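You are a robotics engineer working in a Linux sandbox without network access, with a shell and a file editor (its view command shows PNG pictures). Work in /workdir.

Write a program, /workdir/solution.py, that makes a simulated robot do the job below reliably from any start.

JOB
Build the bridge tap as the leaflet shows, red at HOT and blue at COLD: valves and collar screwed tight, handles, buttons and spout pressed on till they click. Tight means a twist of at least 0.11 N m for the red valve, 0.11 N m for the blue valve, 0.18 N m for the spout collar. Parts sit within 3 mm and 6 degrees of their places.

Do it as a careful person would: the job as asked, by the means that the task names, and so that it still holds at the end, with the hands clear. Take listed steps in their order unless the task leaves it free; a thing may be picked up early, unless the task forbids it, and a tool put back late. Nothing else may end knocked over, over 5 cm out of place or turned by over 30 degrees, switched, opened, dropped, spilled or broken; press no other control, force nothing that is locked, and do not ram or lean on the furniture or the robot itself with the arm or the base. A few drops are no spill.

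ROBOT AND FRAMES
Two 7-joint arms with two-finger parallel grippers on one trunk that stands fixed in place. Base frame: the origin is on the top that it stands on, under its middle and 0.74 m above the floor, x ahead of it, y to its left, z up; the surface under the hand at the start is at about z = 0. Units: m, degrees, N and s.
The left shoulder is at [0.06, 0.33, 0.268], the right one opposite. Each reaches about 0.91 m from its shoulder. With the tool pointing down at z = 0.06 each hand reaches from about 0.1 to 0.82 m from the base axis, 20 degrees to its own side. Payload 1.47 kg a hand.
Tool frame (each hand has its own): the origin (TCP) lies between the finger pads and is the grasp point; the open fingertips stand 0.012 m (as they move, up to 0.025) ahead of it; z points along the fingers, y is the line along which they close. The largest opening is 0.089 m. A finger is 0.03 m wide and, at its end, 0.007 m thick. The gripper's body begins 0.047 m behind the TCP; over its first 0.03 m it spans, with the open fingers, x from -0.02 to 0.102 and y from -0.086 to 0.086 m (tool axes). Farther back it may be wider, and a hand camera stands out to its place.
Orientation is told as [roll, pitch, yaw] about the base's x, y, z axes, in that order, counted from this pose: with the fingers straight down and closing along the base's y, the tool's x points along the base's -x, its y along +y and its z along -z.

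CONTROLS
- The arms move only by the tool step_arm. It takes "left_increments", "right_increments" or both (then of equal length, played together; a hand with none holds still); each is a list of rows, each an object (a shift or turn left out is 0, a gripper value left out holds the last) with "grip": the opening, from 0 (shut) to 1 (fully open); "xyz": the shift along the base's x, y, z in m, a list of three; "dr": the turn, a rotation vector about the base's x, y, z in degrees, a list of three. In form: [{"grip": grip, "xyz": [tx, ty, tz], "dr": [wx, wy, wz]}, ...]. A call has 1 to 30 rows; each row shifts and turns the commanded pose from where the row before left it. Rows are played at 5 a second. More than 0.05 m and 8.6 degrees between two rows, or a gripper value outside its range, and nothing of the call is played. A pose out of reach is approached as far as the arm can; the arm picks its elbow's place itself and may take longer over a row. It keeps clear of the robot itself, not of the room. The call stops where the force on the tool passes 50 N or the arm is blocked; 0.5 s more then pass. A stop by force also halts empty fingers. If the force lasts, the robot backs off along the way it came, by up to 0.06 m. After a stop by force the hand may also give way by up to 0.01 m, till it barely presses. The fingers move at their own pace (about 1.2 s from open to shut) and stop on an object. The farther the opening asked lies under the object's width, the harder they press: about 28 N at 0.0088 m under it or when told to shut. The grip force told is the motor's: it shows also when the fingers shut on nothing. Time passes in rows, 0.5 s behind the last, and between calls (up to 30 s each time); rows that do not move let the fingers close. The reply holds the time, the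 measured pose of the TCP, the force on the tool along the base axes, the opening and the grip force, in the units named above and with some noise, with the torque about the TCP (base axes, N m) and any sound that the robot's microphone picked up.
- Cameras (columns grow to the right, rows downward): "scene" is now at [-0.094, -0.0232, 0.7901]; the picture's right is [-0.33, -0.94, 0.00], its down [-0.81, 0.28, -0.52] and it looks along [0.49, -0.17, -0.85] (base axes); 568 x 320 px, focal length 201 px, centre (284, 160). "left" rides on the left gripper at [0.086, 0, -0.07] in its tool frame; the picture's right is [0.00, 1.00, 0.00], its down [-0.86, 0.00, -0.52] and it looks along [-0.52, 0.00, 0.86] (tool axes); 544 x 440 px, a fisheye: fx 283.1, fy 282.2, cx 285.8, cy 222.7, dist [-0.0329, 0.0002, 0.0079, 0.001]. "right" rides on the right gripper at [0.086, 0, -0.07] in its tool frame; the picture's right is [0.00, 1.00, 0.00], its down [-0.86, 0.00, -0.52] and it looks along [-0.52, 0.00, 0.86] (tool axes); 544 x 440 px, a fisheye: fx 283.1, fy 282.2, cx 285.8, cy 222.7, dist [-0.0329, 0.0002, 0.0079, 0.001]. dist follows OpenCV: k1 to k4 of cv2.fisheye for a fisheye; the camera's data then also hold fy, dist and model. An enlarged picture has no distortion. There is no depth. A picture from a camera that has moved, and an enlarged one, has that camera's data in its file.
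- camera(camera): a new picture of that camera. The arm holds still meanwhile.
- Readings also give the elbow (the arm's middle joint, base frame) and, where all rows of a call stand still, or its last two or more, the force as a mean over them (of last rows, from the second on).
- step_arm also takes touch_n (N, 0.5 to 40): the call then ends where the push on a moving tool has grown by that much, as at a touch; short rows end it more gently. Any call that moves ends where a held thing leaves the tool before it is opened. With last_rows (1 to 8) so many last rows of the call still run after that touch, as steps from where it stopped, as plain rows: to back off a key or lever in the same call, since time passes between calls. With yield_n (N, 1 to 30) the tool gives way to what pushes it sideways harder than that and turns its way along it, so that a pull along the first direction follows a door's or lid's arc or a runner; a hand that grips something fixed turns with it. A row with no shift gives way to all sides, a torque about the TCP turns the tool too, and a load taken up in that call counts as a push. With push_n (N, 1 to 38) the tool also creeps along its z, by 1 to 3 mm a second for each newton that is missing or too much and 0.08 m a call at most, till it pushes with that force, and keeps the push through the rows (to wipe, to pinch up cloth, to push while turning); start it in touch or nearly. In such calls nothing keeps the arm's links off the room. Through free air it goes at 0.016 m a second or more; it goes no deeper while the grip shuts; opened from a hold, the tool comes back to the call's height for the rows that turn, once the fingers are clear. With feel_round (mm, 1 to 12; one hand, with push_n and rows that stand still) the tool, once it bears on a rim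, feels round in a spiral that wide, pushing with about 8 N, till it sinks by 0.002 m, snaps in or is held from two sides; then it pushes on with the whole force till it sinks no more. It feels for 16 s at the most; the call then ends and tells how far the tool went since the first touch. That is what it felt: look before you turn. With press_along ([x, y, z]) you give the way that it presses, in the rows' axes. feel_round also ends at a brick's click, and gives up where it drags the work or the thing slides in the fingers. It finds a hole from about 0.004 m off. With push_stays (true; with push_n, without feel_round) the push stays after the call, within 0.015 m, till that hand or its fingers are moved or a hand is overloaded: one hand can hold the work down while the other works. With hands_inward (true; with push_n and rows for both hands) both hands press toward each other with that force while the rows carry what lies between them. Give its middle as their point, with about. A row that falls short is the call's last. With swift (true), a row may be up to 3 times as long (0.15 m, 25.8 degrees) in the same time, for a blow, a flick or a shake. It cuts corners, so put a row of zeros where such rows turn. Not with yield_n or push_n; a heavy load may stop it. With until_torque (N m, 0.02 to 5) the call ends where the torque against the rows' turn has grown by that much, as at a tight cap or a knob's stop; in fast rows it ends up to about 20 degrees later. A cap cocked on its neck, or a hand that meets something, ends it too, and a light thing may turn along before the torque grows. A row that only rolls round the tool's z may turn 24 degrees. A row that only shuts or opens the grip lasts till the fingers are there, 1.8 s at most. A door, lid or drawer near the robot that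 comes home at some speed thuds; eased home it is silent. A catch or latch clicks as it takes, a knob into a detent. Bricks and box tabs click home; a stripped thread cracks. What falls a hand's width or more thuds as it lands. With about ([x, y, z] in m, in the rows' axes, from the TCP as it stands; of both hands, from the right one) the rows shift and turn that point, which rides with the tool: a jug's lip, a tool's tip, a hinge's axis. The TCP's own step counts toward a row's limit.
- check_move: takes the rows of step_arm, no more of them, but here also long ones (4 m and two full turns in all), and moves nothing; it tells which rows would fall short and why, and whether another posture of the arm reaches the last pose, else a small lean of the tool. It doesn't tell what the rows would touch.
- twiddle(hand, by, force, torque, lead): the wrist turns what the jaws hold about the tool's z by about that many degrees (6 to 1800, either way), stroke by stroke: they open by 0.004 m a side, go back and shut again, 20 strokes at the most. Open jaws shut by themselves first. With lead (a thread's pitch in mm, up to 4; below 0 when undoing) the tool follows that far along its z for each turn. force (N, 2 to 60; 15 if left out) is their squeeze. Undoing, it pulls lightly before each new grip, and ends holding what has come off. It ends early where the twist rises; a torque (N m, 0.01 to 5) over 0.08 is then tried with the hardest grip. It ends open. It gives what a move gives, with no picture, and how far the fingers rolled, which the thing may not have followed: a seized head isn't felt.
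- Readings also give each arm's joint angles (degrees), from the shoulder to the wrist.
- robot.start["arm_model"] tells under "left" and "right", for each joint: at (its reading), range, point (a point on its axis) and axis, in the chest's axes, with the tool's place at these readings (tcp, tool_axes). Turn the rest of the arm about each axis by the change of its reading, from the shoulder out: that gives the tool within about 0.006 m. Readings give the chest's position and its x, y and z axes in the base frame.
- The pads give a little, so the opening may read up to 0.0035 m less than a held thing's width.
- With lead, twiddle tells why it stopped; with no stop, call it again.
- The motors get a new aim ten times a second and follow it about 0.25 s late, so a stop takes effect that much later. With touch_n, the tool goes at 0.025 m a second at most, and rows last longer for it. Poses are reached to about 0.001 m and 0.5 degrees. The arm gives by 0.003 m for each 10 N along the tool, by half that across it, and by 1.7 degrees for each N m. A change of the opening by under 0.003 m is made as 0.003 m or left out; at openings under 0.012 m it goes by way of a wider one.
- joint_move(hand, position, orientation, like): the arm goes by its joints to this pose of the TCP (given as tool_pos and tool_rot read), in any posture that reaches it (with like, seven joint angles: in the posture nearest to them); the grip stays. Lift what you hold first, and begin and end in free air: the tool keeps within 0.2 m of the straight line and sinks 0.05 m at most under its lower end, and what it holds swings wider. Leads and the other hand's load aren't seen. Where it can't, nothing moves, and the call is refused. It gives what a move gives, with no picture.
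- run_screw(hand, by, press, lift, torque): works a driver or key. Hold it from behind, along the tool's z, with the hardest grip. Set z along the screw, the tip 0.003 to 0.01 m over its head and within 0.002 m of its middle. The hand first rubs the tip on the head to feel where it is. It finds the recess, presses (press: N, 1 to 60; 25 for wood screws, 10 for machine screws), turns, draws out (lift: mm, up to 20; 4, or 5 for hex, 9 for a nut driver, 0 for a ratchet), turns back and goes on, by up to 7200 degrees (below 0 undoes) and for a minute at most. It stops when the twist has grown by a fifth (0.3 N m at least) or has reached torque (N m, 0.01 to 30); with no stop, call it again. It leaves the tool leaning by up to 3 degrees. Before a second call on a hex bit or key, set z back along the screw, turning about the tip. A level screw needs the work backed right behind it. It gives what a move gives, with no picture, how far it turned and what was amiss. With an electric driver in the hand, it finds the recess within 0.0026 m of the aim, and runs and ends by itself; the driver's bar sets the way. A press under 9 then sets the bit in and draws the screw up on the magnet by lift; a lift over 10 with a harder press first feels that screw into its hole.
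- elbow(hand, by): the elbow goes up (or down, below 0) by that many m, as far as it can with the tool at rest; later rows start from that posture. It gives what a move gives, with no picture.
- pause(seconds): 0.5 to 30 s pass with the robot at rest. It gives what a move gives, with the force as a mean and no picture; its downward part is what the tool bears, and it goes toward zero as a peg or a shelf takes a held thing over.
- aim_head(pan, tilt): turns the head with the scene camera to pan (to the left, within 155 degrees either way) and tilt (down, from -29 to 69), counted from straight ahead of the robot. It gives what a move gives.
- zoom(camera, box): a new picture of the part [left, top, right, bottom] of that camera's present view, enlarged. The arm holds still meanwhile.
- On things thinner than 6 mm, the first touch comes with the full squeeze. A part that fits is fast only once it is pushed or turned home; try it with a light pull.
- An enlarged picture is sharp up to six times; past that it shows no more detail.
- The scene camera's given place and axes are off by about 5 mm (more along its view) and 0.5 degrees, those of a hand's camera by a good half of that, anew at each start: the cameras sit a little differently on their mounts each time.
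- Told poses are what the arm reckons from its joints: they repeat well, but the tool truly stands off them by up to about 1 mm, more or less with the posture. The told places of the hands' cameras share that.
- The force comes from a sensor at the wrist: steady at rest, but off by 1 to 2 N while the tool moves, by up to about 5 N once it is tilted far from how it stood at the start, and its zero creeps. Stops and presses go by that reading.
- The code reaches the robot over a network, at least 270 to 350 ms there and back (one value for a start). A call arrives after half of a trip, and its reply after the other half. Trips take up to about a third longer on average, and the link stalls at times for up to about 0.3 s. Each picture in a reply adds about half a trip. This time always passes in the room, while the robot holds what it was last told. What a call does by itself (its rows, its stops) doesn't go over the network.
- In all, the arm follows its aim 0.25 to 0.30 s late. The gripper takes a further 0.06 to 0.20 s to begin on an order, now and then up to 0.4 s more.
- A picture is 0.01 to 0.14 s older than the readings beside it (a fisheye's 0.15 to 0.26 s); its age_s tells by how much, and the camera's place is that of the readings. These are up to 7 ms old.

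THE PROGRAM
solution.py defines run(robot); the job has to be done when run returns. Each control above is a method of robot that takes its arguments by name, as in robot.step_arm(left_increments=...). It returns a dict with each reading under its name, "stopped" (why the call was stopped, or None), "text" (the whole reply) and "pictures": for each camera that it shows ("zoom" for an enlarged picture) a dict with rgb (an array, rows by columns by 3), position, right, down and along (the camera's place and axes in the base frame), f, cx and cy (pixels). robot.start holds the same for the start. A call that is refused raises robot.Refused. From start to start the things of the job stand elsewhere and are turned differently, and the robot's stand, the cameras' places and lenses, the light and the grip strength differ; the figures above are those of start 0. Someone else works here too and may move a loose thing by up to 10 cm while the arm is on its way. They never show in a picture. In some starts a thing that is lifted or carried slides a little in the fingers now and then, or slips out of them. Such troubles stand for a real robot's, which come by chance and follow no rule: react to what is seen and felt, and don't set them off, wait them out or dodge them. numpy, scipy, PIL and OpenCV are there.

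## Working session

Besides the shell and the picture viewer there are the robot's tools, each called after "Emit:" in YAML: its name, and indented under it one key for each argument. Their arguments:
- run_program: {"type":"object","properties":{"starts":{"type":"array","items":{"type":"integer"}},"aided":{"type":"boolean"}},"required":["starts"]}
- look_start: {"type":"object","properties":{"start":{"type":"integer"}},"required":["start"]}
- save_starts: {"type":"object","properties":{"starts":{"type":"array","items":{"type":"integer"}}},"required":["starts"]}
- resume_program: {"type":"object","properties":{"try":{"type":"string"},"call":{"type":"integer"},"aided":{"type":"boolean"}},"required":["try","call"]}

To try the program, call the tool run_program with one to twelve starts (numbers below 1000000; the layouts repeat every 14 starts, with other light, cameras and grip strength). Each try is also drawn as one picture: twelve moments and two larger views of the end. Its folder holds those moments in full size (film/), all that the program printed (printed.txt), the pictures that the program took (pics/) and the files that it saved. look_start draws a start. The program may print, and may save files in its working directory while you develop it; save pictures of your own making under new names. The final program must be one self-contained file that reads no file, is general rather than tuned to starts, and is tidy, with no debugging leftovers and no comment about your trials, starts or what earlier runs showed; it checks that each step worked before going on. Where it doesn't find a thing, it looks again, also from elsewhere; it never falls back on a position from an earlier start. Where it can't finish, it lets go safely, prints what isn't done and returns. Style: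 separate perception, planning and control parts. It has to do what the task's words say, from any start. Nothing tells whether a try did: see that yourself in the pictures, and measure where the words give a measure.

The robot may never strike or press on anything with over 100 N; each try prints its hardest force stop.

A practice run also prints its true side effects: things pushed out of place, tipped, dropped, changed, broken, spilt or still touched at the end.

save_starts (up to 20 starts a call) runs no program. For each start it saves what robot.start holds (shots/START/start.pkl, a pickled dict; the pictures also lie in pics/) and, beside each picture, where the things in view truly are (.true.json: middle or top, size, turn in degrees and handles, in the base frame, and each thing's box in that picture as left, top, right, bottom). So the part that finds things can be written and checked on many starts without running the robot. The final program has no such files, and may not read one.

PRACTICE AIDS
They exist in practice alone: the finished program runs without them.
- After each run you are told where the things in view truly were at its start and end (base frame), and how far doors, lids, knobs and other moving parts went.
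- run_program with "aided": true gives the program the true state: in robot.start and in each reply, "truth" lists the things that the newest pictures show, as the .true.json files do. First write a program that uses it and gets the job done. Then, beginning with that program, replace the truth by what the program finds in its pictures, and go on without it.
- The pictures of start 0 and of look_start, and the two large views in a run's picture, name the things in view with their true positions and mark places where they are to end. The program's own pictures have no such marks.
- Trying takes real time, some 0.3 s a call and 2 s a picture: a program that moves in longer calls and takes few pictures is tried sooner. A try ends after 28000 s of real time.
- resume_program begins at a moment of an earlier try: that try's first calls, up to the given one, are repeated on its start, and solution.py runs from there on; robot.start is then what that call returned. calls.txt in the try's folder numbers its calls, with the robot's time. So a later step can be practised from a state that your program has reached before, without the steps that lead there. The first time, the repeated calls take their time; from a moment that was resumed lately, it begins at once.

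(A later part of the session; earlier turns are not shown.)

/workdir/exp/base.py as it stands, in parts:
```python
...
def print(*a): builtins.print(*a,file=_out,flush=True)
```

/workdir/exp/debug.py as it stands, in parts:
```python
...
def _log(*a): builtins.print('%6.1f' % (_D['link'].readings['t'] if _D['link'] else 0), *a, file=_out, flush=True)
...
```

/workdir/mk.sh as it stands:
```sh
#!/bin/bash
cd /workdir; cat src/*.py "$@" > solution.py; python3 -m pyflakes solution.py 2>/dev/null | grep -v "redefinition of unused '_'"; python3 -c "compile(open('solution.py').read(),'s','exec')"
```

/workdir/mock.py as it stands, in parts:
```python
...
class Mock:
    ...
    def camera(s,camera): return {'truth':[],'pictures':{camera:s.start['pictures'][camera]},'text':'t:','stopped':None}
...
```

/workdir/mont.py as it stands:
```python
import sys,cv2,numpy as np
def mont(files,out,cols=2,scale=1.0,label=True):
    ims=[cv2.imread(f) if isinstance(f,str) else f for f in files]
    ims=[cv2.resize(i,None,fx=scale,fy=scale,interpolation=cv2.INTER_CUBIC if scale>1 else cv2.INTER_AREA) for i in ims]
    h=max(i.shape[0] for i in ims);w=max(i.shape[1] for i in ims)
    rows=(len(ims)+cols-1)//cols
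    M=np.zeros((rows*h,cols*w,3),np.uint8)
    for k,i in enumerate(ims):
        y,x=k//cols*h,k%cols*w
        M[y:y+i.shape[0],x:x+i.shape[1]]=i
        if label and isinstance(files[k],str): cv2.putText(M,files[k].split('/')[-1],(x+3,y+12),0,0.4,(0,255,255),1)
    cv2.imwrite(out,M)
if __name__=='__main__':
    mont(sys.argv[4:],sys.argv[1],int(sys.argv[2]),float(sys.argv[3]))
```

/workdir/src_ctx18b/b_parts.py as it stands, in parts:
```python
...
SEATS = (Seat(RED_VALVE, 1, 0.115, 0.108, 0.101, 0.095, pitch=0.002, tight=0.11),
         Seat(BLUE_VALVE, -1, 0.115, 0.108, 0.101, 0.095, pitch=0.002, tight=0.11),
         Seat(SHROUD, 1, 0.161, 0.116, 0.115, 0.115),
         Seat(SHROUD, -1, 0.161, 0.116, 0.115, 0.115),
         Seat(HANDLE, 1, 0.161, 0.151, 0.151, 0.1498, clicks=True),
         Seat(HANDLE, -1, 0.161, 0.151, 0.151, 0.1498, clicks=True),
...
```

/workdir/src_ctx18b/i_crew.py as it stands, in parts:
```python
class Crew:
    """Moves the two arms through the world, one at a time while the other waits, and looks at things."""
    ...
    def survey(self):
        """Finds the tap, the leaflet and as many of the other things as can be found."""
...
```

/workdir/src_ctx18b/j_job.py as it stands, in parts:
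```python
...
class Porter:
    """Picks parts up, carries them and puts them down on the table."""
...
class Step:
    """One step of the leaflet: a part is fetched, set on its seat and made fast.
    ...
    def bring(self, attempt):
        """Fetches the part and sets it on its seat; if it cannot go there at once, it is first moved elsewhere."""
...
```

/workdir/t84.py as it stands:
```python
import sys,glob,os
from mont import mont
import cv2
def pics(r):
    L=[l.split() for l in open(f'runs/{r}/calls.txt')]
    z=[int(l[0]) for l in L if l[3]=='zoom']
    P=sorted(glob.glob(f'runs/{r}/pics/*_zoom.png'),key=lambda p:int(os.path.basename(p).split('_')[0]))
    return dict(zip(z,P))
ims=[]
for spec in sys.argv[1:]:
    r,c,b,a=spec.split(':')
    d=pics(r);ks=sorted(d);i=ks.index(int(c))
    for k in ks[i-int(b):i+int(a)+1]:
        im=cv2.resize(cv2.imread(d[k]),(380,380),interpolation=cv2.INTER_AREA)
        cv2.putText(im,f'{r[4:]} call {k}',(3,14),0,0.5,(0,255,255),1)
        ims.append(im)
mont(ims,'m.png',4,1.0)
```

View /workdir/runs/073_start150/film.png

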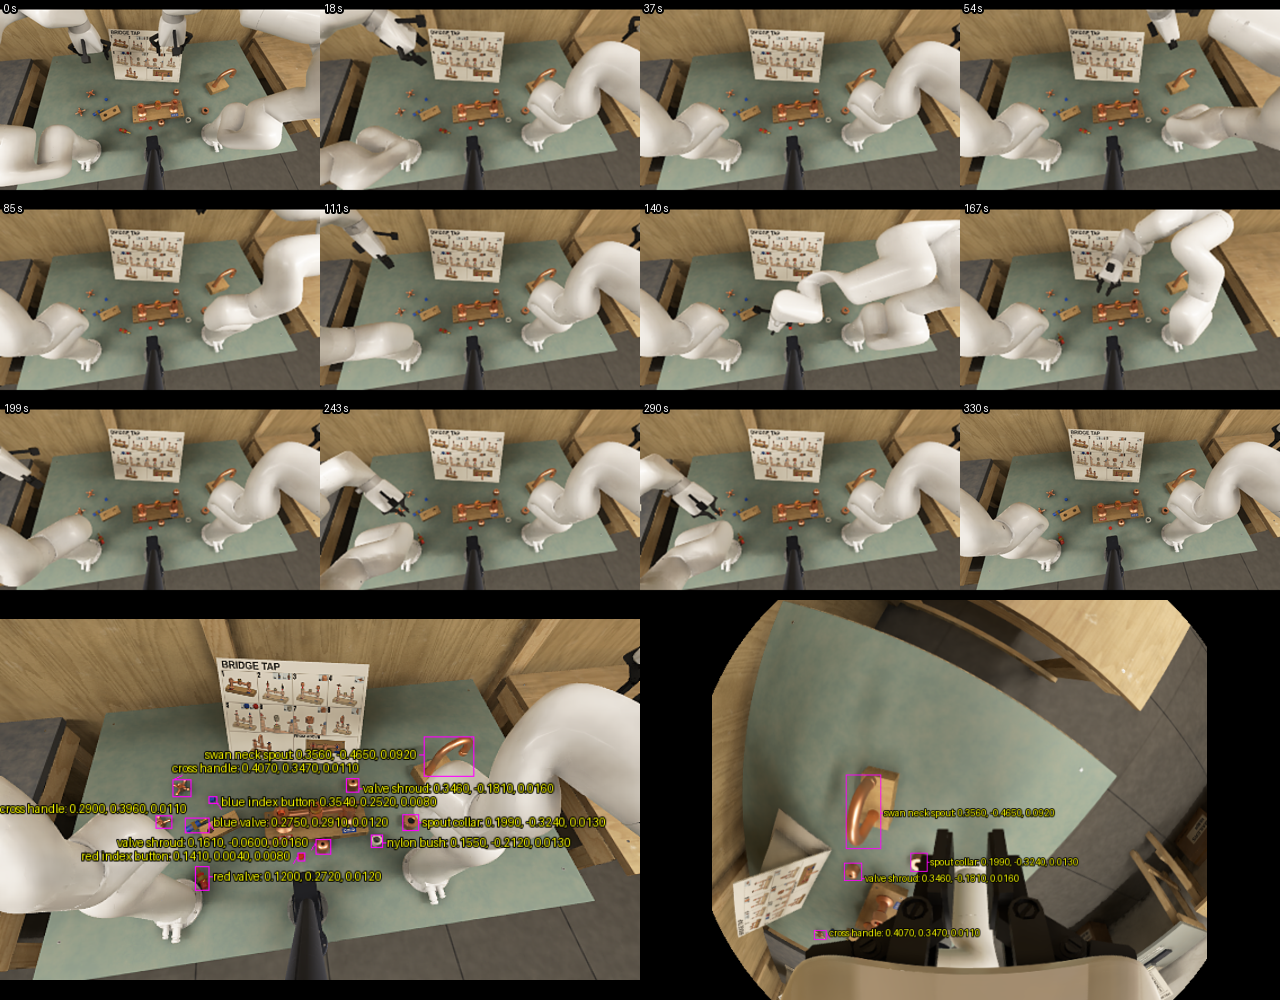

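```bash
cd /workdir && python3 t84.py 073_start150:70:0:7; ls runs/073_start150/film
```

```text
00_0s.png
01_18s.png
02_37s.png
03_54s.png
04_85s.png
05_111s.png
06_140s.png
07_167s.png
08_199s.png
09_243s.png
10_290s.png
11_330s.png
```

View /workdir/m.png

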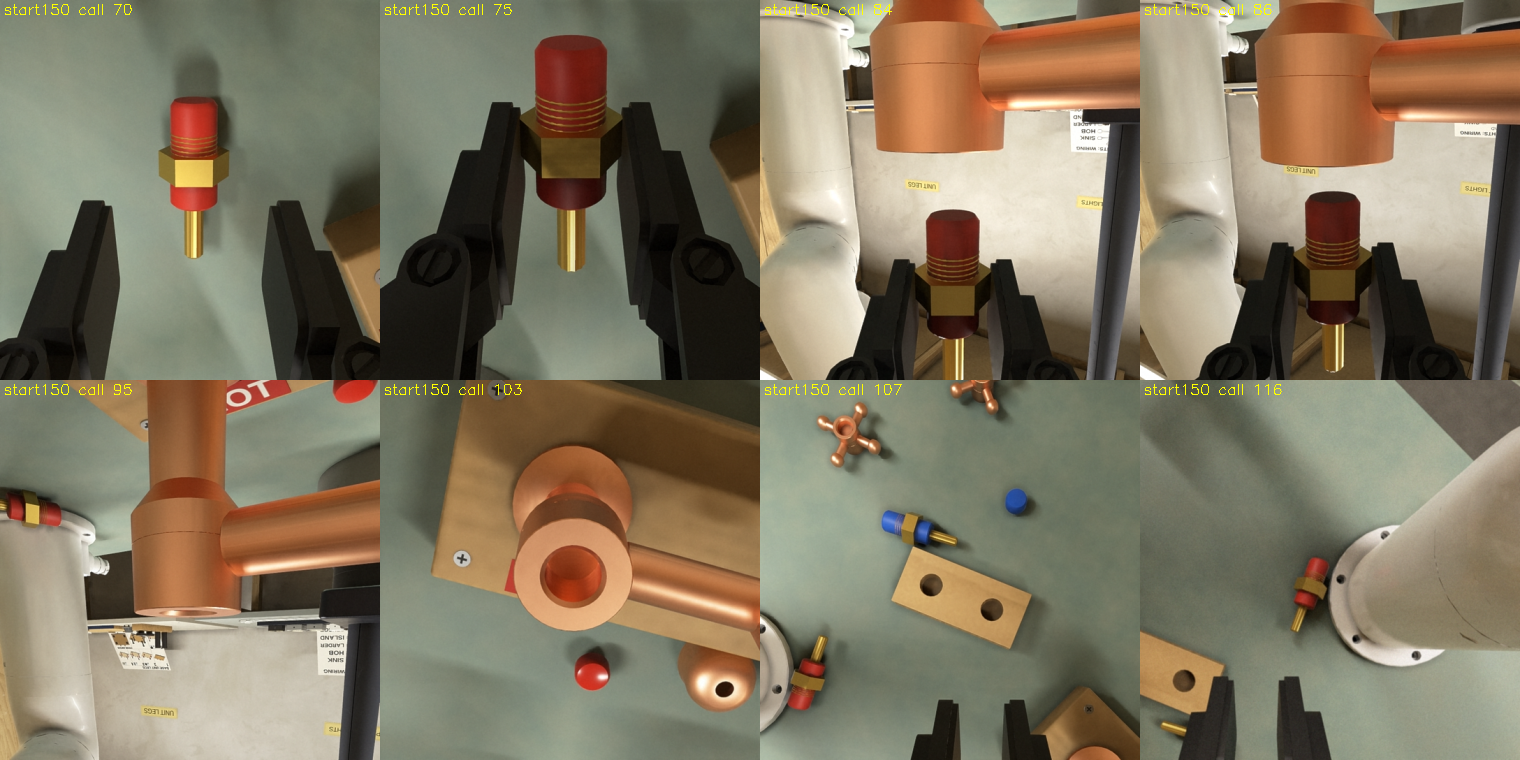

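```bash
cd /workdir && cat > exp/first.py <<'E'


# ---- practice harness: only the first step, stopped at its first trouble ----
def _run(robot):
    crew = Crew(robot); crew.survey(); st = Step(Porter(crew), SEATS[0]); _D['world'] = crew.world; _D['seat'] = SEATS[0]
    try: st.bring(0); _log('SET IN')
    except Trouble as e: _log('FAILED', e)
E
./mk.sh exp/debug.py exp/first.py
```

```text
(no output)
```

Emit:
run_program:
  starts: [150]
  aided: true

```text
start 150: the program ran to its end; ended at 155 s after 95 calls; force stops 0; side effects: none; picture: runs/074_start150/film.png
truly, at the start (base frame, m): valve shroud middle [0.161, -0.06, 0.016], turned 126.0 degrees; valve shroud middle [0.346, -0.181, 0.016], turned -164.0 degrees; nylon bush middle [0.155, -0.212, 0.013], turned -19.0 degrees; red valve middle [0.141, 0.142, 0.012], turned -26.0 degrees; cross handle middle [0.29, 0.396, 0.011], turned 110.0 degrees; red index button middle [0.141, 0.004, 0.008], turned 96.0 degrees; blue valve middle [0.275, 0.291, 0.012], turned 28.0 degrees; cross handle middle [0.407, 0.347, 0.011], turned 66.0 degrees; blue index button middle [0.354, 0.252, 0.008], turned -123.0 degrees; spout collar middle [0.199, -0.324, 0.013], turned -38.0 degrees; swan neck spout middle [0.356, -0.465, 0.092], turned 14.0 degrees; leaflet middle [0.556, -0.026, 0.133], turned -101.0 degrees; valve block middle [0.259, 0.223, 0.01], turned -67.0 degrees
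truly, at the end (base frame, m): valve shroud middle [0.161, -0.06, 0.016], turned 126.0 degrees; valve shroud middle [0.346, -0.181, 0.016], turned -164.0 degrees; nylon bush middle [0.155, -0.212, 0.013], turned -19.0 degrees; red valve middle [0.23, 0.04, 0.134], turned -137.0 degrees; cross handle middle [0.29, 0.396, 0.011], turned 110.0 degrees; red index button middle [0.141, 0.004, 0.008], turned 96.0 degrees; blue valve middle [0.275, 0.291, 0.012], turned 28.0 degrees; cross handle middle [0.407, 0.347, 0.011], turned 66.0 degrees; blue index button middle [0.354, 0.252, 0.008], turned -123.0 degrees; spout collar middle [0.199, -0.324, 0.013], turned -38.0 degrees; swan neck spout middle [0.356, -0.465, 0.092], turned 14.0 degrees; valve block middle [0.259, 0.223, 0.01], turned -67.0 degrees; leaflet middle [0.556, -0.026, 0.133], turned -101.0 degrees
```

```bash
cd /workdir && cp solution_plain_073.py solution.py; tail -16 runs/074_start150/out.txt | sed "s/  */ /g;s/'//g" | cut -c1-170; tail -14 runs/074_start150/moves.txt | sed "s/  */ /g;s/'//g" | cut -c1-330
```

```text
 85.7 view (19, 20, 21, 22) 1.6s valve block 1.68, cross handle 1.55, cross handle 1.50, red valve 1.61, blue button 1.76, blue valve 1.53, red button 1.79 | missing 
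 95.0 view 23 0.7s valve block 1.65, red valve 1.68, red button 1.78 | missing 
 95.0 plan [139.0 141.7 12.3] tilt 89 right direct cost 2.6 gap 39.8 lean 14/75 0.9s
 115.9 view 24 0.6s red valve 1.73 | missing 
 115.9 again [1.2 -0.8 0.2][0.7 -0.3 -0.1]
 125.2 held 25 [0.9 0.1 0.8][0.5 0.1 0.1] 0.77
 125.2 picked gap 0.0277 27.7
 137.2 held 26 [-0.2 -0.0 0.2][-0.3 -0.1 -0.2] 0.69
 137.2 align 26 [-2.4 4.6] -> [227.8 40.6] yaw -0.13 rise 1.7 share 1.00
 139.3 held 27 [-0.0 -0.0 0.1][0.4 0.0 0.1] 0.73
 139.3 align 27 [0.7 0.6] -> [228.4 41.2] yaw -0.13 rise 1.6 share 0.98
 145.0 lower r steps 1 foot [228.6 40.9 109.4] off [-0.3 0.0 1.4] F [-0.6 -0.5 -0.2]
 154.5 align 28 [-0.9 -0.6] -> [227.6 40.6] yaw -0.13 rise 1.8 share 0.91
 154.5 on_seat 28 [0.0 0.1 5.7][-0.2 -0.1 50.8] 0.75 0.37
 154.5 SET IN
 154.5 END troubles 0 MB [309, 228] cpu 23
79 133.5 join r [ 39. -2. -11. 141. 71. 87. 39.] | [0.2411, 0.0217, 0.2347] [-1.1, -75.3, 131.0] lag [74.3 35.2 102.3][11.6 46.7 -44.1] F [-0.5, -0.1, -0.4] M [0.02, -0.03, 0.0] 0.0277 27.6 [ 48. -2. -20. 142. 71. 86. 40.] 
80 134.8 join r [ 39. 6. -11. 141. 72. 85. 32.] | [0.2411, 0.0219, 0.1841] [-1.0, -75.3, 131.2] lag [-0.8 -0.2 -50.6][0.0 -0.1 0.0] F [0.1, -0.5, -0.5] M [0.03, -0.02, 0.04] 0.0277 28.0 [ 37. 6. -10. 141. 72. 85. 32.] 
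81 135.8 step r (1, {}) | [0.2411, 0.022, 0.1844] [-1.0, -75.3, 131.2] lag [-0.8 -0.1 -0.3][0.0 -0.1 0.0] F [-0.2, -0.3, -0.4] M [0.02, -0.04, 0.03] 0.0277 28.5 [ 38. 6. -10. 141. 72. 85. 32.] 
82 137.2 step r (3, {xyz: [0.0, 0.0, -0.004], dr: [0.0, -0.0, -0.0]}) {touch_n: 7} | [0.2412, 0.022, 0.1727] [-1.1, -75.3, 131.2] lag [-0.7 -0.1 -0.0][0.0 -0.1 -0.1] F [-0.4, -0.4, -0.2] M [0.01, -0.05, -0.01] 0.0277 28.4 [ 38. 8. -10. 141. 73. 85. 30.] 
84 139.3 step r (1, {xyz: [-0.0022, 0.0044, -0.0079], dr: [-0.1311, 0.0047, -0.0557]}) | [0.2387, 0.0263, 0.1646] [-0.9, -75.3, 131.0] lag [-0.9 -0.2 -0.3][0.1 -0.1 -0.0] F [-0.6, 0.0, -0.4] M [0.01, -0.04, 0.0] 0.0277 27.5 [ 38. 9. -9. 141. 74. 84. 29.] 
86 141.2 step r (1, {xyz: [0.0007, 0.0005, -0.0001], dr: [-0.0077, 0.051, -0.0066]}) | [0.2407, 0.0276, 0.1647] [-1.1, -75.3, 131.3] lag [0.3 0.5 -0.1][0.2 -0.2 0.1] F [-0.3, 0.1, -0.5] M [0.03, -0.03, 0.02] 0.0277 28.0 [ 38. 9. -9. 141. 74. 84. 29.] 
87 143.6 step r (7, {xyz: [0.0, 0.0, -0.0029], dr: [0.0, -0.0, 0.0]}) {touch_n: 3} | [0.2405, 0.0268, 0.1475] [-1.1, -75.3, 131.3] lag [0.1 -0.3 3.2][0.2 -0.2 0.1] F [0.3, 0.1, -0.4] M [0.01, -0.03, 0.07] 0.0277 28.1 [ 38. 12. -9. 140. 74. 84. 27.] stopped in row 7 (right hand): the force on the tool changed by as much as was as
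88 145.0 step r (3, {xyz: [0.0001, 0.0, -0.0022], dr: [0.0, 0.0, 0.0]}) | [0.2405, 0.0267, 0.1456] [-1.0, -75.3, 131.2] lag [0.0 -0.4 0.3][0.2 -0.1 0.1] F [0.5, 0.0, -0.7] M [0.03, 0.01, 0.11] 0.0277 27.4 [ 38. 13. -9. 140. 74. 84. 26.] 
89 146.8 step r (4, {xyz: [0.0, 0.0, -0.0018], dr: [0.0, 0.0, 0.0]}) {touch_n: 2.5} | [0.2407, 0.0269, 0.1417] [-1.1, -75.3, 131.2] lag [0.2 -0.2 3.4][0.2 -0.2 0.0] F [-0.1, -0.2, -0.6] M [0.04, -0.04, -0.01] 0.0277 28.4 [ 37. 13. -8. 140. 75. 83. 26.] stopped in row 4 (right hand): the force on the tool changed by as much as wa
90 148.6 step r (2, {grip: 0.3119}) | [0.2409, 0.0271, 0.1417] [-1.2, -75.3, 131.3] lag [0.4 0.0 -0.0][0.2 -0.2 0.0] F [0.2, 0.7, 0.0] M [0.07, -0.04, -0.04] 0.0277 0.0 [ 37. 13. -8. 140. 75. 83. 26.] 
91 149.8 step r (2, {grip: 0.3457}) | [0.2405, 0.027, 0.1415] [-1.2, -75.3, 131.3] lag [0.0 -0.1 -0.2][0.2 -0.2 0.0] F [-0.4, -0.2, -0.1] M [0.05, 0.0, 0.0] 0.0304 0.1 [ 37. 13. -8. 140. 75. 83. 26.] 
92 151.2 step r (2, {grip: 0.4482}) | [0.2405, 0.027, 0.1414] [-1.2, -75.3, 131.3] lag [0.0 -0.1 -0.3][0.2 -0.2 0.0] F [-0.3, -0.2, -0.1] M [0.06, 0.01, 0.01] 0.0395 0.0 [ 37. 13. -8. 140. 75. 83. 26.] 
93 153.1 step r (5, {xyz: [0.002, -0.0023, 0.004], dr: [0.0, -0.0, -0.0]}) {touch_n: 7} | [0.25, 0.0156, 0.1614] [-1.4, -75.3, 131.5] lag [-0.3 0.2 -0.1][0.2 -0.2 0.0] F [-0.2, -0.2, 0.4] M [0.0, -0.05, 0.02] 0.0395 0.0 [ 36. 10. -10. 140. 72. 85. 28.] 
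94 154.5 step r (3, {xyz: [0.0054, -0.0064, 0.0108], dr: [0.0, -0.0, -0.0]}) | [0.2668, -0.0035, 0.1935] [-1.2, -75.3, 131.3] lag [0.3 0.3 -0.5][0.2 -0.2 0.0] F [0.1, -0.1, 0.3] M [0.02, -0.02, 0.06] 0.0395 0.1 [ 34. 6. -12. 139. 68. 89. 32.] 
```

```bash
cd /workdir && cat > exp/peek.py <<'E'
def run(robot):
    s = robot.start
    print({k: s[k] for k in s if k.startswith('right_') and 'joint' not in k and 'elbow' not in k}, s.get('stopped'), s.get('heard'))
    for cam in ('right', 'scene'):
        r = robot.camera(camera=cam)
        print(cam, [t for t in r['truth'] if t['name'] == 'red valve'])
E
cp exp/peek.py solution.py
```

```text
(no output)
```

Emit:
resume_program:
  try: "073_start150"
  call: 89
  aided: true

```text
start 150: the program ran to its end; ended at 160 s after 2 calls; force stops 0; side effects: bt hot is still touched; picture: runs/075_start150/film.png
truly, at the start (base frame, m): valve shroud middle [0.161, -0.06, 0.016], turned 126.0 degrees; valve shroud middle [0.346, -0.181, 0.016], turned -164.0 degrees; nylon bush middle [0.155, -0.212, 0.013], turned -19.0 degrees; red valve middle [0.141, 0.142, 0.012], turned -26.0 degrees; cross handle middle [0.29, 0.396, 0.011], turned 110.0 degrees; red index button middle [0.141, 0.004, 0.008], turned 96.0 degrees; blue valve middle [0.275, 0.291, 0.012], turned 28.0 degrees; cross handle middle [0.407, 0.347, 0.011], turned 66.0 degrees; blue index button middle [0.354, 0.252, 0.008], turned -123.0 degrees; spout collar middle [0.199, -0.324, 0.013], turned -38.0 degrees; swan neck spout middle [0.356, -0.465, 0.092], turned 14.0 degrees; leaflet middle [0.556, -0.026, 0.133], turned -101.0 degrees; valve block middle [0.259, 0.223, 0.01], turned -67.0 degrees
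truly, at the end (base frame, m): valve shroud middle [0.161, -0.06, 0.016], turned 126.0 degrees; valve shroud middle [0.346, -0.181, 0.016], turned -164.0 degrees; nylon bush middle [0.155, -0.212, 0.013], turned -19.0 degrees; red valve middle [0.229, 0.04, 0.137], turned -119.0 degrees; cross handle middle [0.29, 0.396, 0.011], turned 110.0 degrees; red index button middle [0.141, 0.004, 0.008], turned 96.0 degrees; blue valve middle [0.275, 0.291, 0.012], turned 28.0 degrees; cross handle middle [0.407, 0.347, 0.011], turned 66.0 degrees; blue index button middle [0.354, 0.252, 0.008], turned -123.0 degrees; spout collar middle [0.199, -0.324, 0.013], turned -38.0 degrees; swan neck spout middle [0.356, -0.465, 0.092], turned 14.0 degrees; valve block middle [0.259, 0.223, 0.01], turned -67.0 degrees; leaflet middle [0.556, -0.026, 0.133], turned -101.0 degrees
{'right_tool_pos': [0.245, 0.0308, 0.141], 'right_tool_rot': [0.4, -75.0, 149.4], 'right_contact_force': [2.3, 1.0, -0.3], 'right_moment': [0.02, -0.11, 0.04], 'right_finger_gap': 0.0277, 'right_grasp_force': 27.7} stopped in row 4 (right hand): the force on the tool changed by as much as was asked; the commanded pose now lies on the row's line, as far along as the tool got None
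right [{'name': 'red valve', 'centre': [0.229, 0.04, 0.137], 'size': [0.028, 0.024, 0.066], 'yaw': -119.0, 'tilt': 0, 'foot_top_z': [0.104, 0.17]}]
scene [{'name': 'red valve', 'centre': [0.229, 0.04, 0.137], 'size': [0.028, 0.024, 0.066], 'yaw': -119.0, 'tilt': 0, 'foot_top_z': [0.104, 0.17]}]
```

Emit:
resume_program:
  try: "073_start150"
  call: 94
  aided: true

```text
start 150: the program ran to its end; ended at 168 s after 2 calls; force stops 0; side effects: none; picture: runs/076_start150/film.png
truly, at the start (base frame, m): valve shroud middle [0.161, -0.06, 0.016], turned 126.0 degrees; valve shroud middle [0.346, -0.181, 0.016], turned -164.0 degrees; nylon bush middle [0.155, -0.212, 0.013], turned -19.0 degrees; red valve middle [0.141, 0.142, 0.012], turned -26.0 degrees; cross handle middle [0.29, 0.396, 0.011], turned 110.0 degrees; red index button middle [0.141, 0.004, 0.008], turned 96.0 degrees; blue valve middle [0.275, 0.291, 0.012], turned 28.0 degrees; cross handle middle [0.407, 0.347, 0.011], turned 66.0 degrees; blue index button middle [0.354, 0.252, 0.008], turned -123.0 degrees; spout collar middle [0.199, -0.324, 0.013], turned -38.0 degrees; swan neck spout middle [0.356, -0.465, 0.092], turned 14.0 degrees; leaflet middle [0.556, -0.026, 0.133], turned -101.0 degrees; valve block middle [0.259, 0.223, 0.01], turned -67.0 degrees
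truly, at the end (base frame, m): valve shroud middle [0.161, -0.06, 0.016], turned 126.0 degrees; valve shroud middle [0.346, -0.181, 0.016], turned -164.0 degrees; nylon bush middle [0.155, -0.212, 0.013], turned -19.0 degrees; red valve middle [0.12, 0.272, 0.012], turned -65.0 degrees; cross handle middle [0.29, 0.396, 0.011], turned 110.0 degrees; red index button middle [0.141, 0.004, 0.008], turned 96.0 degrees; blue valve middle [0.275, 0.291, 0.012], turned 28.0 degrees; cross handle middle [0.407, 0.347, 0.011], turned 66.0 degrees; blue index button middle [0.354, 0.252, 0.008], turned -123.0 degrees; spout collar middle [0.199, -0.324, 0.013], turned -38.0 degrees; swan neck spout middle [0.356, -0.465, 0.092], turned 14.0 degrees; valve block middle [0.259, 0.223, 0.01], turned -67.0 degrees; leaflet middle [0.556, -0.026, 0.133], turned -101.0 degrees
{'right_tool_pos': [0.2789, 0.0104, 0.1937], 'right_tool_rot': [0.4, -75.0, 149.4], 'right_contact_force': [-0.5, -0.1, 0.2], 'right_moment': [0.04, -0.02, 0.01], 'right_finger_gap': 0.0395, 'right_grasp_force': 0.1} None None
right [{'name': 'red valve', 'centre': [0.12, 0.272, 0.012], 'size': [0.028, 0.024, 0.066], 'yaw': -65.0, 'tilt': 90, 'foot_top_z': [-0.006, 0.03]}]
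scene [{'name': 'red valve', 'centre': [0.12, 0.272, 0.012], 'size': [0.028, 0.024, 0.066], 'yaw': -65.0, 'tilt': 90, 'foot_top_z': [-0.006, 0.03]}]
```

```bash
cd /workdir && cp solution_plain_073.py solution.py
```

```text
(no output)
```

```bash
cd /workdir && cp exp/peek.py solution.py
```

```text
(no output)
```

Emit:
resume_program:
  try: "073_start150"
  call: 90
  aided: true

```text
start 150: the program ran to its end; ended at 162 s after 2 calls; force stops 0; side effects: none; picture: runs/077_start150/film.png
truly, at the start (base frame, m): valve shroud middle [0.161, -0.06, 0.016], turned 126.0 degrees; valve shroud middle [0.346, -0.181, 0.016], turned -164.0 degrees; nylon bush middle [0.155, -0.212, 0.013], turned -19.0 degrees; red valve middle [0.141, 0.142, 0.012], turned -26.0 degrees; cross handle middle [0.29, 0.396, 0.011], turned 110.0 degrees; red index button middle [0.141, 0.004, 0.008], turned 96.0 degrees; blue valve middle [0.275, 0.291, 0.012], turned 28.0 degrees; cross handle middle [0.407, 0.347, 0.011], turned 66.0 degrees; blue index button middle [0.354, 0.252, 0.008], turned -123.0 degrees; spout collar middle [0.199, -0.324, 0.013], turned -38.0 degrees; swan neck spout middle [0.356, -0.465, 0.092], turned 14.0 degrees; leaflet middle [0.556, -0.026, 0.133], turned -101.0 degrees; valve block middle [0.259, 0.223, 0.01], turned -67.0 degrees
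truly, at the end (base frame, m): valve shroud middle [0.161, -0.06, 0.016], turned 126.0 degrees; valve shroud middle [0.346, -0.181, 0.016], turned -164.0 degrees; nylon bush middle [0.155, -0.212, 0.013], turned -19.0 degrees; red valve middle [0.12, 0.272, 0.012], turned -65.0 degrees; cross handle middle [0.29, 0.396, 0.011], turned 110.0 degrees; red index button middle [0.141, 0.004, 0.008], turned 96.0 degrees; blue valve middle [0.275, 0.291, 0.012], turned 28.0 degrees; cross handle middle [0.407, 0.347, 0.011], turned 66.0 degrees; blue index button middle [0.354, 0.252, 0.008], turned -123.0 degrees; spout collar middle [0.199, -0.324, 0.013], turned -38.0 degrees; swan neck spout middle [0.356, -0.465, 0.092], turned 14.0 degrees; valve block middle [0.259, 0.223, 0.01], turned -67.0 degrees; leaflet middle [0.556, -0.026, 0.133], turned -101.0 degrees
{'right_tool_pos': [0.2441, 0.031, 0.1412], 'right_tool_rot': [0.4, -75.0, 149.5], 'right_contact_force': [-0.1, -0.1, 0.0], 'right_mean force': [0.38, 0.23, -0.01], 'right_moment': [0.04, 0.01, 0.05], 'right_finger_gap': 0.0274, 'right_grasp_force': 0.1} None thud
right [{'name': 'red valve', 'centre': [0.12, 0.272, 0.012], 'size': [0.028, 0.024, 0.066], 'yaw': -65.0, 'tilt': 90, 'foot_top_z': [-0.006, 0.03]}]
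scene [{'name': 'red valve', 'centre': [0.12, 0.272, 0.012], 'size': [0.028, 0.024, 0.066], 'yaw': -65.0, 'tilt': 90, 'foot_top_z': [-0.006, 0.03]}]
```

Emit:
resume_program:
  try: "073_start150"
  call: 92
  aided: true

```text
start 150: the program ran to its end; ended at 164 s after 2 calls; force stops 0; side effects: none; picture: runs/078_start150/film.png
truly, at the start (base frame, m): valve shroud middle [0.161, -0.06, 0.016], turned 126.0 degrees; valve shroud middle [0.346, -0.181, 0.016], turned -164.0 degrees; nylon bush middle [0.155, -0.212, 0.013], turned -19.0 degrees; red valve middle [0.141, 0.142, 0.012], turned -26.0 degrees; cross handle middle [0.29, 0.396, 0.011], turned 110.0 degrees; red index button middle [0.141, 0.004, 0.008], turned 96.0 degrees; blue valve middle [0.275, 0.291, 0.012], turned 28.0 degrees; cross handle middle [0.407, 0.347, 0.011], turned 66.0 degrees; blue index button middle [0.354, 0.252, 0.008], turned -123.0 degrees; spout collar middle [0.199, -0.324, 0.013], turned -38.0 degrees; swan neck spout middle [0.356, -0.465, 0.092], turned 14.0 degrees; leaflet middle [0.556, -0.026, 0.133], turned -101.0 degrees; valve block middle [0.259, 0.223, 0.01], turned -67.0 degrees
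truly, at the end (base frame, m): valve shroud middle [0.161, -0.06, 0.016], turned 126.0 degrees; valve shroud middle [0.346, -0.181, 0.016], turned -164.0 degrees; nylon bush middle [0.155, -0.212, 0.013], turned -19.0 degrees; red valve middle [0.12, 0.272, 0.012], turned -65.0 degrees; cross handle middle [0.29, 0.396, 0.011], turned 110.0 degrees; red index button middle [0.141, 0.004, 0.008], turned 96.0 degrees; blue valve middle [0.275, 0.291, 0.012], turned 28.0 degrees; cross handle middle [0.407, 0.347, 0.011], turned 66.0 degrees; blue index button middle [0.354, 0.252, 0.008], turned -123.0 degrees; spout collar middle [0.199, -0.324, 0.013], turned -38.0 degrees; swan neck spout middle [0.356, -0.465, 0.092], turned 14.0 degrees; valve block middle [0.259, 0.223, 0.01], turned -67.0 degrees; leaflet middle [0.556, -0.026, 0.133], turned -101.0 degrees
{'right_tool_pos': [0.2441, 0.031, 0.1412], 'right_tool_rot': [0.4, -75.0, 149.5], 'right_contact_force': [-0.2, -0.3, 0.2], 'right_mean force': [-0.16, -0.16, 0.1], 'right_moment': [0.03, -0.02, 0.01], 'right_finger_gap': 0.0391, 'right_grasp_force': 0.1} None None
right [{'name': 'red valve', 'centre': [0.12, 0.272, 0.012], 'size': [0.028, 0.024, 0.066], 'yaw': -65.0, 'tilt': 90, 'foot_top_z': [-0.006, 0.03]}]
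scene [{'name': 'red valve', 'centre': [0.12, 0.272, 0.012], 'size': [0.028, 0.024, 0.066], 'yaw': -65.0, 'tilt': 90, 'foot_top_z': [-0.006, 0.03]}]
```

```bash
cd /workdir && cp solution_plain_073.py solution.py
```

```text
(no output)
```

```bash
cd /workdir && ls && wc -l solution.py && cmp solution.py solution_plain_073.py && echo same && ls src && cat mk.sh
```

```text
P_cam.pkl
P_tool.pkl
c1.py
c2.py
c3.py
c4.py
c5.py
calib.py
carve.py
carve2.py
crop.py
ctx.sh
dev.py
ds.py
e1.py
e18.py
e2.py
e3.py
e4.py
e5.py
e6.py
ed.py
exp
fix.pkl
held.py
inj.sh
inj5.sh
jm.pkl
jm.py
lay.py
lg.sh
m.png
m1.png
m2.png
mk.sh
mock.py
mont.py
mounts.pkl
mv.sh
o1.txt
o2.txt
o3.txt
o4.txt
o_0.txt
o_1.txt
o_2.txt
o_5.txt
ov.py
p.out
p.prof
p1.py
p2.py
p3.py
p4.py
pics
probe_out.pkl
r1.pkl
r2.pkl
rp.py
runs
seg.sh
shots
solution.py
solution_plain_045.py
solution_plain_054.py
solution_plain_065.py
solution_plain_073.py
src
src_ctx10
src_ctx11
src_ctx12
src_ctx13
src_ctx14
src_ctx14b
src_ctx15
src_ctx15b
src_ctx16a
src_ctx16b
src_ctx17a
src_ctx18a
src_ctx18b
src_ctx3
src_ctx5
src_ctx6
src_ctx7
src_ctx8
start0
t1.py
t10.py
t11.py
t12.py
t13.py
t14.py
t2.py
t20.py
t21.py
t22.py
t23.py
t24.py
t25.py
t26.py
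t27.py
t28.py
t29.py
t3.py
t30.py
t31.py
t32.py
t33.py
t34.py
t35.py
t36.py
t37.py
t38.py
t39.py
t4.py
t40.py
t41.py
t42.py
t43.py
t44.py
t45.py
t46.py
t47.py
t48.py
t49.py
t5.py
t50.py
t51.py
t52.py
t53.py
t54.py
t6.py
t60.py
t61.py
t62.py
t63.py
t64.py
t65.py
t66.out
t66.py
t67.py
t68.py
t69.py
t7.py
t70.py
t71.py
t72.py
t73.py
t74.py
t75.py
t76.py
t77.py
t78.py
t79.py
t8.py
t80.py
t81.py
t82.py
t83.py
t84.py
t85.py
t86.py
t87.py
t88.py
t89.py
t9.py
t90.py
t91.py
t92.py
t93.py
t94.py
t95.py
t96.py
t97.out
t97.py
3209 solution.py
same
a_head.py
b_parts.py
b_room.py
c_vision.py
d_table.py
d_zfind.py
d_zworld.py
e_arm.py
f_plan.py
g_grasp.py
g_look.py
h_control.py
i_crew.py
j_job.py
#!/bin/bash
cd /workdir; cat src/*.py "$@" > solution.py; python3 -m pyflakes solution.py 2>/dev/null | grep -v "redefinition of unused '_'"; python3 -c "compile(open('solution.py').read(),'s','exec')"
```

```bash
cd /workdir && cat src/h_control.py
```

```text
# ======================================================================
# CONTROL
# ======================================================================

FULL_GAP = 0.0888
SIDEWAYS_GIVE = np.array([0.0002, 0.0002, 0.0])


def camera_pose(picture):
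    return pose(picture["position"], axes_from(picture["along"], picture["right"]))


class Link:
    """The line to the robot; it keeps the newest readings and counts the parts heard to click on and not pop off."""

    def __init__(self, robot):
        self.robot, self.readings, self.clicks = robot, dict(robot.start), 0
        self.hands = [Hand(self, side) for side in HANDS]

    def call(self, name, **arguments):
        try:
            reply = getattr(self.robot, name)(**arguments)
        except self.robot.Refused as refusal:
            raise Refusal(f"{name} was refused: {refusal}") from None
        self.readings.update(reply)
        heard = str(reply.get("heard"))
        self.clicks += ("snap" in heard or "click" in heard) - ("pop" in heard)
        return reply


class Hand:
    """One arm with its gripper and its camera.

    target is the pose that the tool was last told, load the thing that it holds, placed in the tool frame,
    and trail the postures by which the arm has come.
    """

    def __init__(self, link, side):
        self.link, self.side, self.load, self.trail = link, side, None, collections.deque(maxlen=24)
        start = link.robot.start
        self.arm = Arm(start["arm_model"][side], pose(start["chest position"], np.transpose(start["chest axes"])))
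        self.lens = start["pictures"][side]
        self.told_mount = inverse(self.tool) @ camera_pose(self.lens)
        self.mount, self.target = self.told_mount, self.tool

    def reading(self, name):
        return np.array(self.link.readings[f"{self.side}_{name}"], float)

    @property
    def tool(self):
        turn = Rotation.from_euler("xyz", self.reading("tool_rot"), degrees=True)
        return pose(self.reading("tool_pos"), turn.as_matrix() @ TOOL_DOWN)

    @property
    def joints(self):
        return self.reading("joint angles")

    @property
    def gap(self):
        return float(self.reading("finger_gap"))

    @property
    def force(self):
        return self.reading("contact_force")

    @property
    def other(self):
        return next(hand for hand in self.link.hands if hand is not self)

    @property
    def spheres(self):
        return self.arm.spheres(self.joints, self.gap)

    @property
    def held(self):
        """The thing in the fingers, placed in the base frame."""
        return Thing(self.load.kind, self.tool @ self.load.place)

    @property
    def empty(self):
        return self.gap < 0.008

    def checked(self, reply, may_stop=False):
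        """Whether a move was stopped; it is trouble if it may not be, or if the load is lost."""
        if self.load and (self.empty or "left the tool" in (reply["stopped"] or "")):
            raise Trouble(f"the {self.load.kind.name} slipped out of the fingers")
        if reply["stopped"] and not may_stop:
            raise Trouble(f"the {self.side} arm was stopped: {reply['stopped']}")
        return bool(reply["stopped"])

    def play(self, rows, **options):
        """Plays rows; true if one of the options ended them."""
        return self.checked(self.link.call("step_arm", **{f"{self.side}_increments": rows}, **options), bool(options))

    def move(self, step, count=1, rest=0, **options):
        """Moves the tool by a step, as nudged takes it, in so many rows and then rests for some more."""
        row = {"xyz": (step[:3] / count).tolist(), "dr": np.degrees(step[3:] / count).tolist()}
        way = nudged(self.target, np.outer(np.linspace(0, 1, 400), step))
        self.target = way[-1]
        stopped = self.play([row] * count + [{}] * rest, **options)
        if stopped:
            self.target = way[np.linalg.norm((way - self.tool) * (0.1, 0.1, 0.1, 1), axis=(1, 2)).argmin()]
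        return stopped

    def glide(self, goal, stride=0.02, **options):
        """Moves the tool straight to a pose."""
        lag = difference(self.target, self.tool)
        if np.linalg.norm(lag[:3]) > 0.005 or np.linalg.norm(lag[3:]) > np.radians(4):
            self.target = self.tool
        step = difference(goal, self.target)
        count = max(np.linalg.norm(step[:3]) / stride, np.degrees(np.linalg.norm(step[3:])) / 8)
        return self.move(step, int(np.clip(np.ceil(count), 1, 28)), **options)

    def creep(self, goal, leeway=0.0):
        """Moves the tool gently to a pose; nothing should be in its way, unless within a leeway of that pose."""
        met = self.glide(goal, 0.005, touch_n=7)
        if np.linalg.norm((self.tool - goal)[:3, 3]) > (leeway if met else 0.003):
            self.arm.balked.append(goal)
            raise Trouble(f"the {self.side} hand " + ("met something" if met else "fell short"))
        if met:
            self.shift((backed(self.tool, 0.001) - self.target)[:3, 3])

    def shift(self, shift):
        self.move(np.r_[shift, 0, 0, 0], rest=2)

    def relieve(self):
        """Takes the strain off the tool, by telling it to be where it is."""
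        if np.linalg.norm((self.tool - self.target)[:3, 3]) > 0.0012:
            self.shift((self.tool - self.target)[:3, 3])

    def lower(self, depth, slack):
        """Lowers the tool gently, giving way sideways where its load rubs; true if it got within slack of the depth."""
        zero, floor, heights, touched = self.force, self.tool[2, 3] - depth, [], False
        while self.tool[2, 3] > floor + 0.0012 and (len(heights) < 9 or heights[-9] - heights[-1] > 0.0015):
            force = self.force - zero
            if touched or np.linalg.norm(force) > 2:
                self.shift(force * SIDEWAYS_GIVE - UP * np.clip((8 - force[2]) * 0.0004, -0.001, 0.0022))
                touched = False
            else:
                touched = self.glide(raised(self.target, floor - OVERSHOOT - self.target[2, 3]), 0.003, touch_n=3)
            heights.append(self.tool[2, 3])
        return self.tool[2, 3] < floor + slack

    def grip(self, gap, rest=0):
        self.play([{"grip": float(np.clip(gap / FULL_GAP, 0, 1))}] + [{}] * rest)

    def let_go(self, gap):
        """Eases the grip, so that the load settles, then opens and withdraws; gives the thing as it was let go."""
        self.relieve()
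        thing, self.load = self.held, None
        for opening in (self.gap, self.gap + 0.003, gap):
            self.grip(opening, rest=1)
        self.creep(backed(self.target, 0.025))
        self.glide(backed(self.target, thing.kind.standoff - 0.025))
        return thing

    def swing(self, posture):
        """Goes by the joints to a posture; false if the arm took quite another one."""
        goal = self.arm.tool([posture])[0]
        with warnings.catch_warnings():
            warnings.simplefilter("ignore")
            turn = Rotation.from_matrix(goal[:3, :3] @ TOOL_DOWN).as_euler("xyz", degrees=True)
        reply = self.link.call("joint_move", hand=self.side, position=goal[:3, 3].tolist(),
                               orientation=turn.tolist(), like=[float(q) for q in posture])
        self.target = goal
        self.checked(reply)
        return np.linalg.norm(self.spheres - self.arm.spheres(posture, self.gap), axis=1).max() < 0.07

    def follow(self, route, hop):
        """Follows a route in hops so short that the joints go straight; false if the arm strayed from it."""
        postures = [posture for a, b in zip(route, route[1:])
                    for posture in np.linspace(a, b, 2 + int(np.abs(b - a) @ JOINT_SWEEP / hop))[1:]]
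        self.trail.extend(route[:-1])
        followed = all(self.swing(posture) for posture in postures)
        self.play([{}])
        return followed

    def press(self, zero):
        """Presses down harder and harder till something clicks or gives way; true if it met anything."""
        clicks, start, hardest = self.link.clicks, self.tool[:3, 3], 0.0
        for _ in range(22):
            force, went = self.force - zero, self.tool[:3, 3] - start
            hardest, drift = max(hardest, force[2]), went * (1, 1, 0)
            gave_way = went[2] < -0.007 or np.linalg.norm(drift) > 0.005
            if self.link.clicks > clicks or np.linalg.norm(force) > 44 or gave_way:
                break
            self.shift(0.7 * force * SIDEWAYS_GIVE - 0.5 * drift - UP * (0.003 if force[2] < 10 else 0.0015))
        self.relieve()
        return self.link.clicks > clicks or hardest > 8

    def sweep(self, entry, near, contact, shift):
        """Comes to a thing by two poses, moves it by its top or from behind, and goes back the same way."""
        self.creep(near, 0.005)
        if near[2, 3] > contact[2, 3] + 0.005:
            self.glide(raised(contact, -0.006), 0.002, touch_n=4)
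            self.glide(shifted(self.target, shift), 0.003, push_n=5, press_along=(-UP).tolist())
            self.glide(shifted(near, shift))
        else:
            self.glide(shifted(contact, shift), 0.003, touch_n=10)
        for T in (near, entry):
            self.glide(T, 0.005, touch_n=10)

    def turn(self, degrees, pitch, pace, **options):
        """Turns the tool clockwise about the vertical, following a thread; gives how far it went."""
        count, before = int(np.ceil(abs(degrees) / pace)), heading(self.tool[:3, 0])
        step = np.array([0, 0, -pitch * degrees / 360, 0, 0, -np.radians(degrees)])
        self.move(step, count, 2 * (count == 1), **options)
        return degrees / 2 + wrap(before - heading(self.tool[:3, 0]) - degrees / 2)

    def pixel_of(self, point):
        """Where a point is in the fisheye picture."""
        x, y, z = apply(inverse(self.tool @ self.mount), point)
        off = np.arctan2(np.hypot(x, y), z)
        bent = off * (1 + sum(k * off ** (2 * n + 2) for n, k in enumerate(self.lens["dist"])))
        return np.array([self.lens["cx"], self.lens["cy"]]) + self.lens["f"] * bent * unit([x, y])

    def picture(self, centre, half):
        """An enlarged picture of a square of the fisheye picture."""
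        centre = np.clip(centre, half, np.array(self.lens["rgb"].shape[1::-1]) - half)
        box = [int(v) for v in np.r_[centre - half, centre + half]]
        return self.link.call("zoom", camera=self.side, box=box)["pictures"]["zoom"]

    def zoom(self, centre, half):
        picture = self.picture(centre, half)
        tool, own = camera_pose(picture) @ inverse(self.told_mount), self.spheres
        own = own[np.linalg.norm(own[:, :3] - apply(tool, (0, 0, 0.01)), axis=1) > 0.04 + 0.3 * self.gap]
        return View(picture, tool @ self.mount, np.vstack([own, self.other.spheres]),
                    [(fingers_shape(self.gap), tool)])

    def framing(self, point, radius):
        """The middle and half size of the square that shows what is within a radius of a point."""
        distance = np.linalg.norm(point - (self.tool @ self.mount)[:3, 3])
        return self.pixel_of(point), np.clip(self.lens["f"] * np.arctan(radius / distance), 40, 170)

    def look(self, point, radius):
        return self.zoom(*self.framing(point, radius))

    def look_about(self):
        """A view of most of what the camera can see."""
        centre, half = np.array([self.lens["cx"], self.lens["cy"]]), 0.35 * self.lens["f"]
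        return stitched([self.zoom(centre + 0.97 * half * np.array(corner), half)
                         for corner in itertools.product((-1, 1), (-1, 1))])

    def calibrate(self):
        """Finds where the camera truly sits, from the look of the fingers; true if they were made out."""
        shots = []
        for gap in (FULL_GAP, 0.04, 0.016):
            self.grip(gap)
            self.play([{}])
            shots.append((self.picture(*self.framing(apply(self.tool, (0, 0, 0.005)), 0.03 + gap / 2)), self.gap))
        mount, share = true_mount(self.told_mount, shots)
        if share > 0.7:
            self.mount = mount
        return share > 0.7
```

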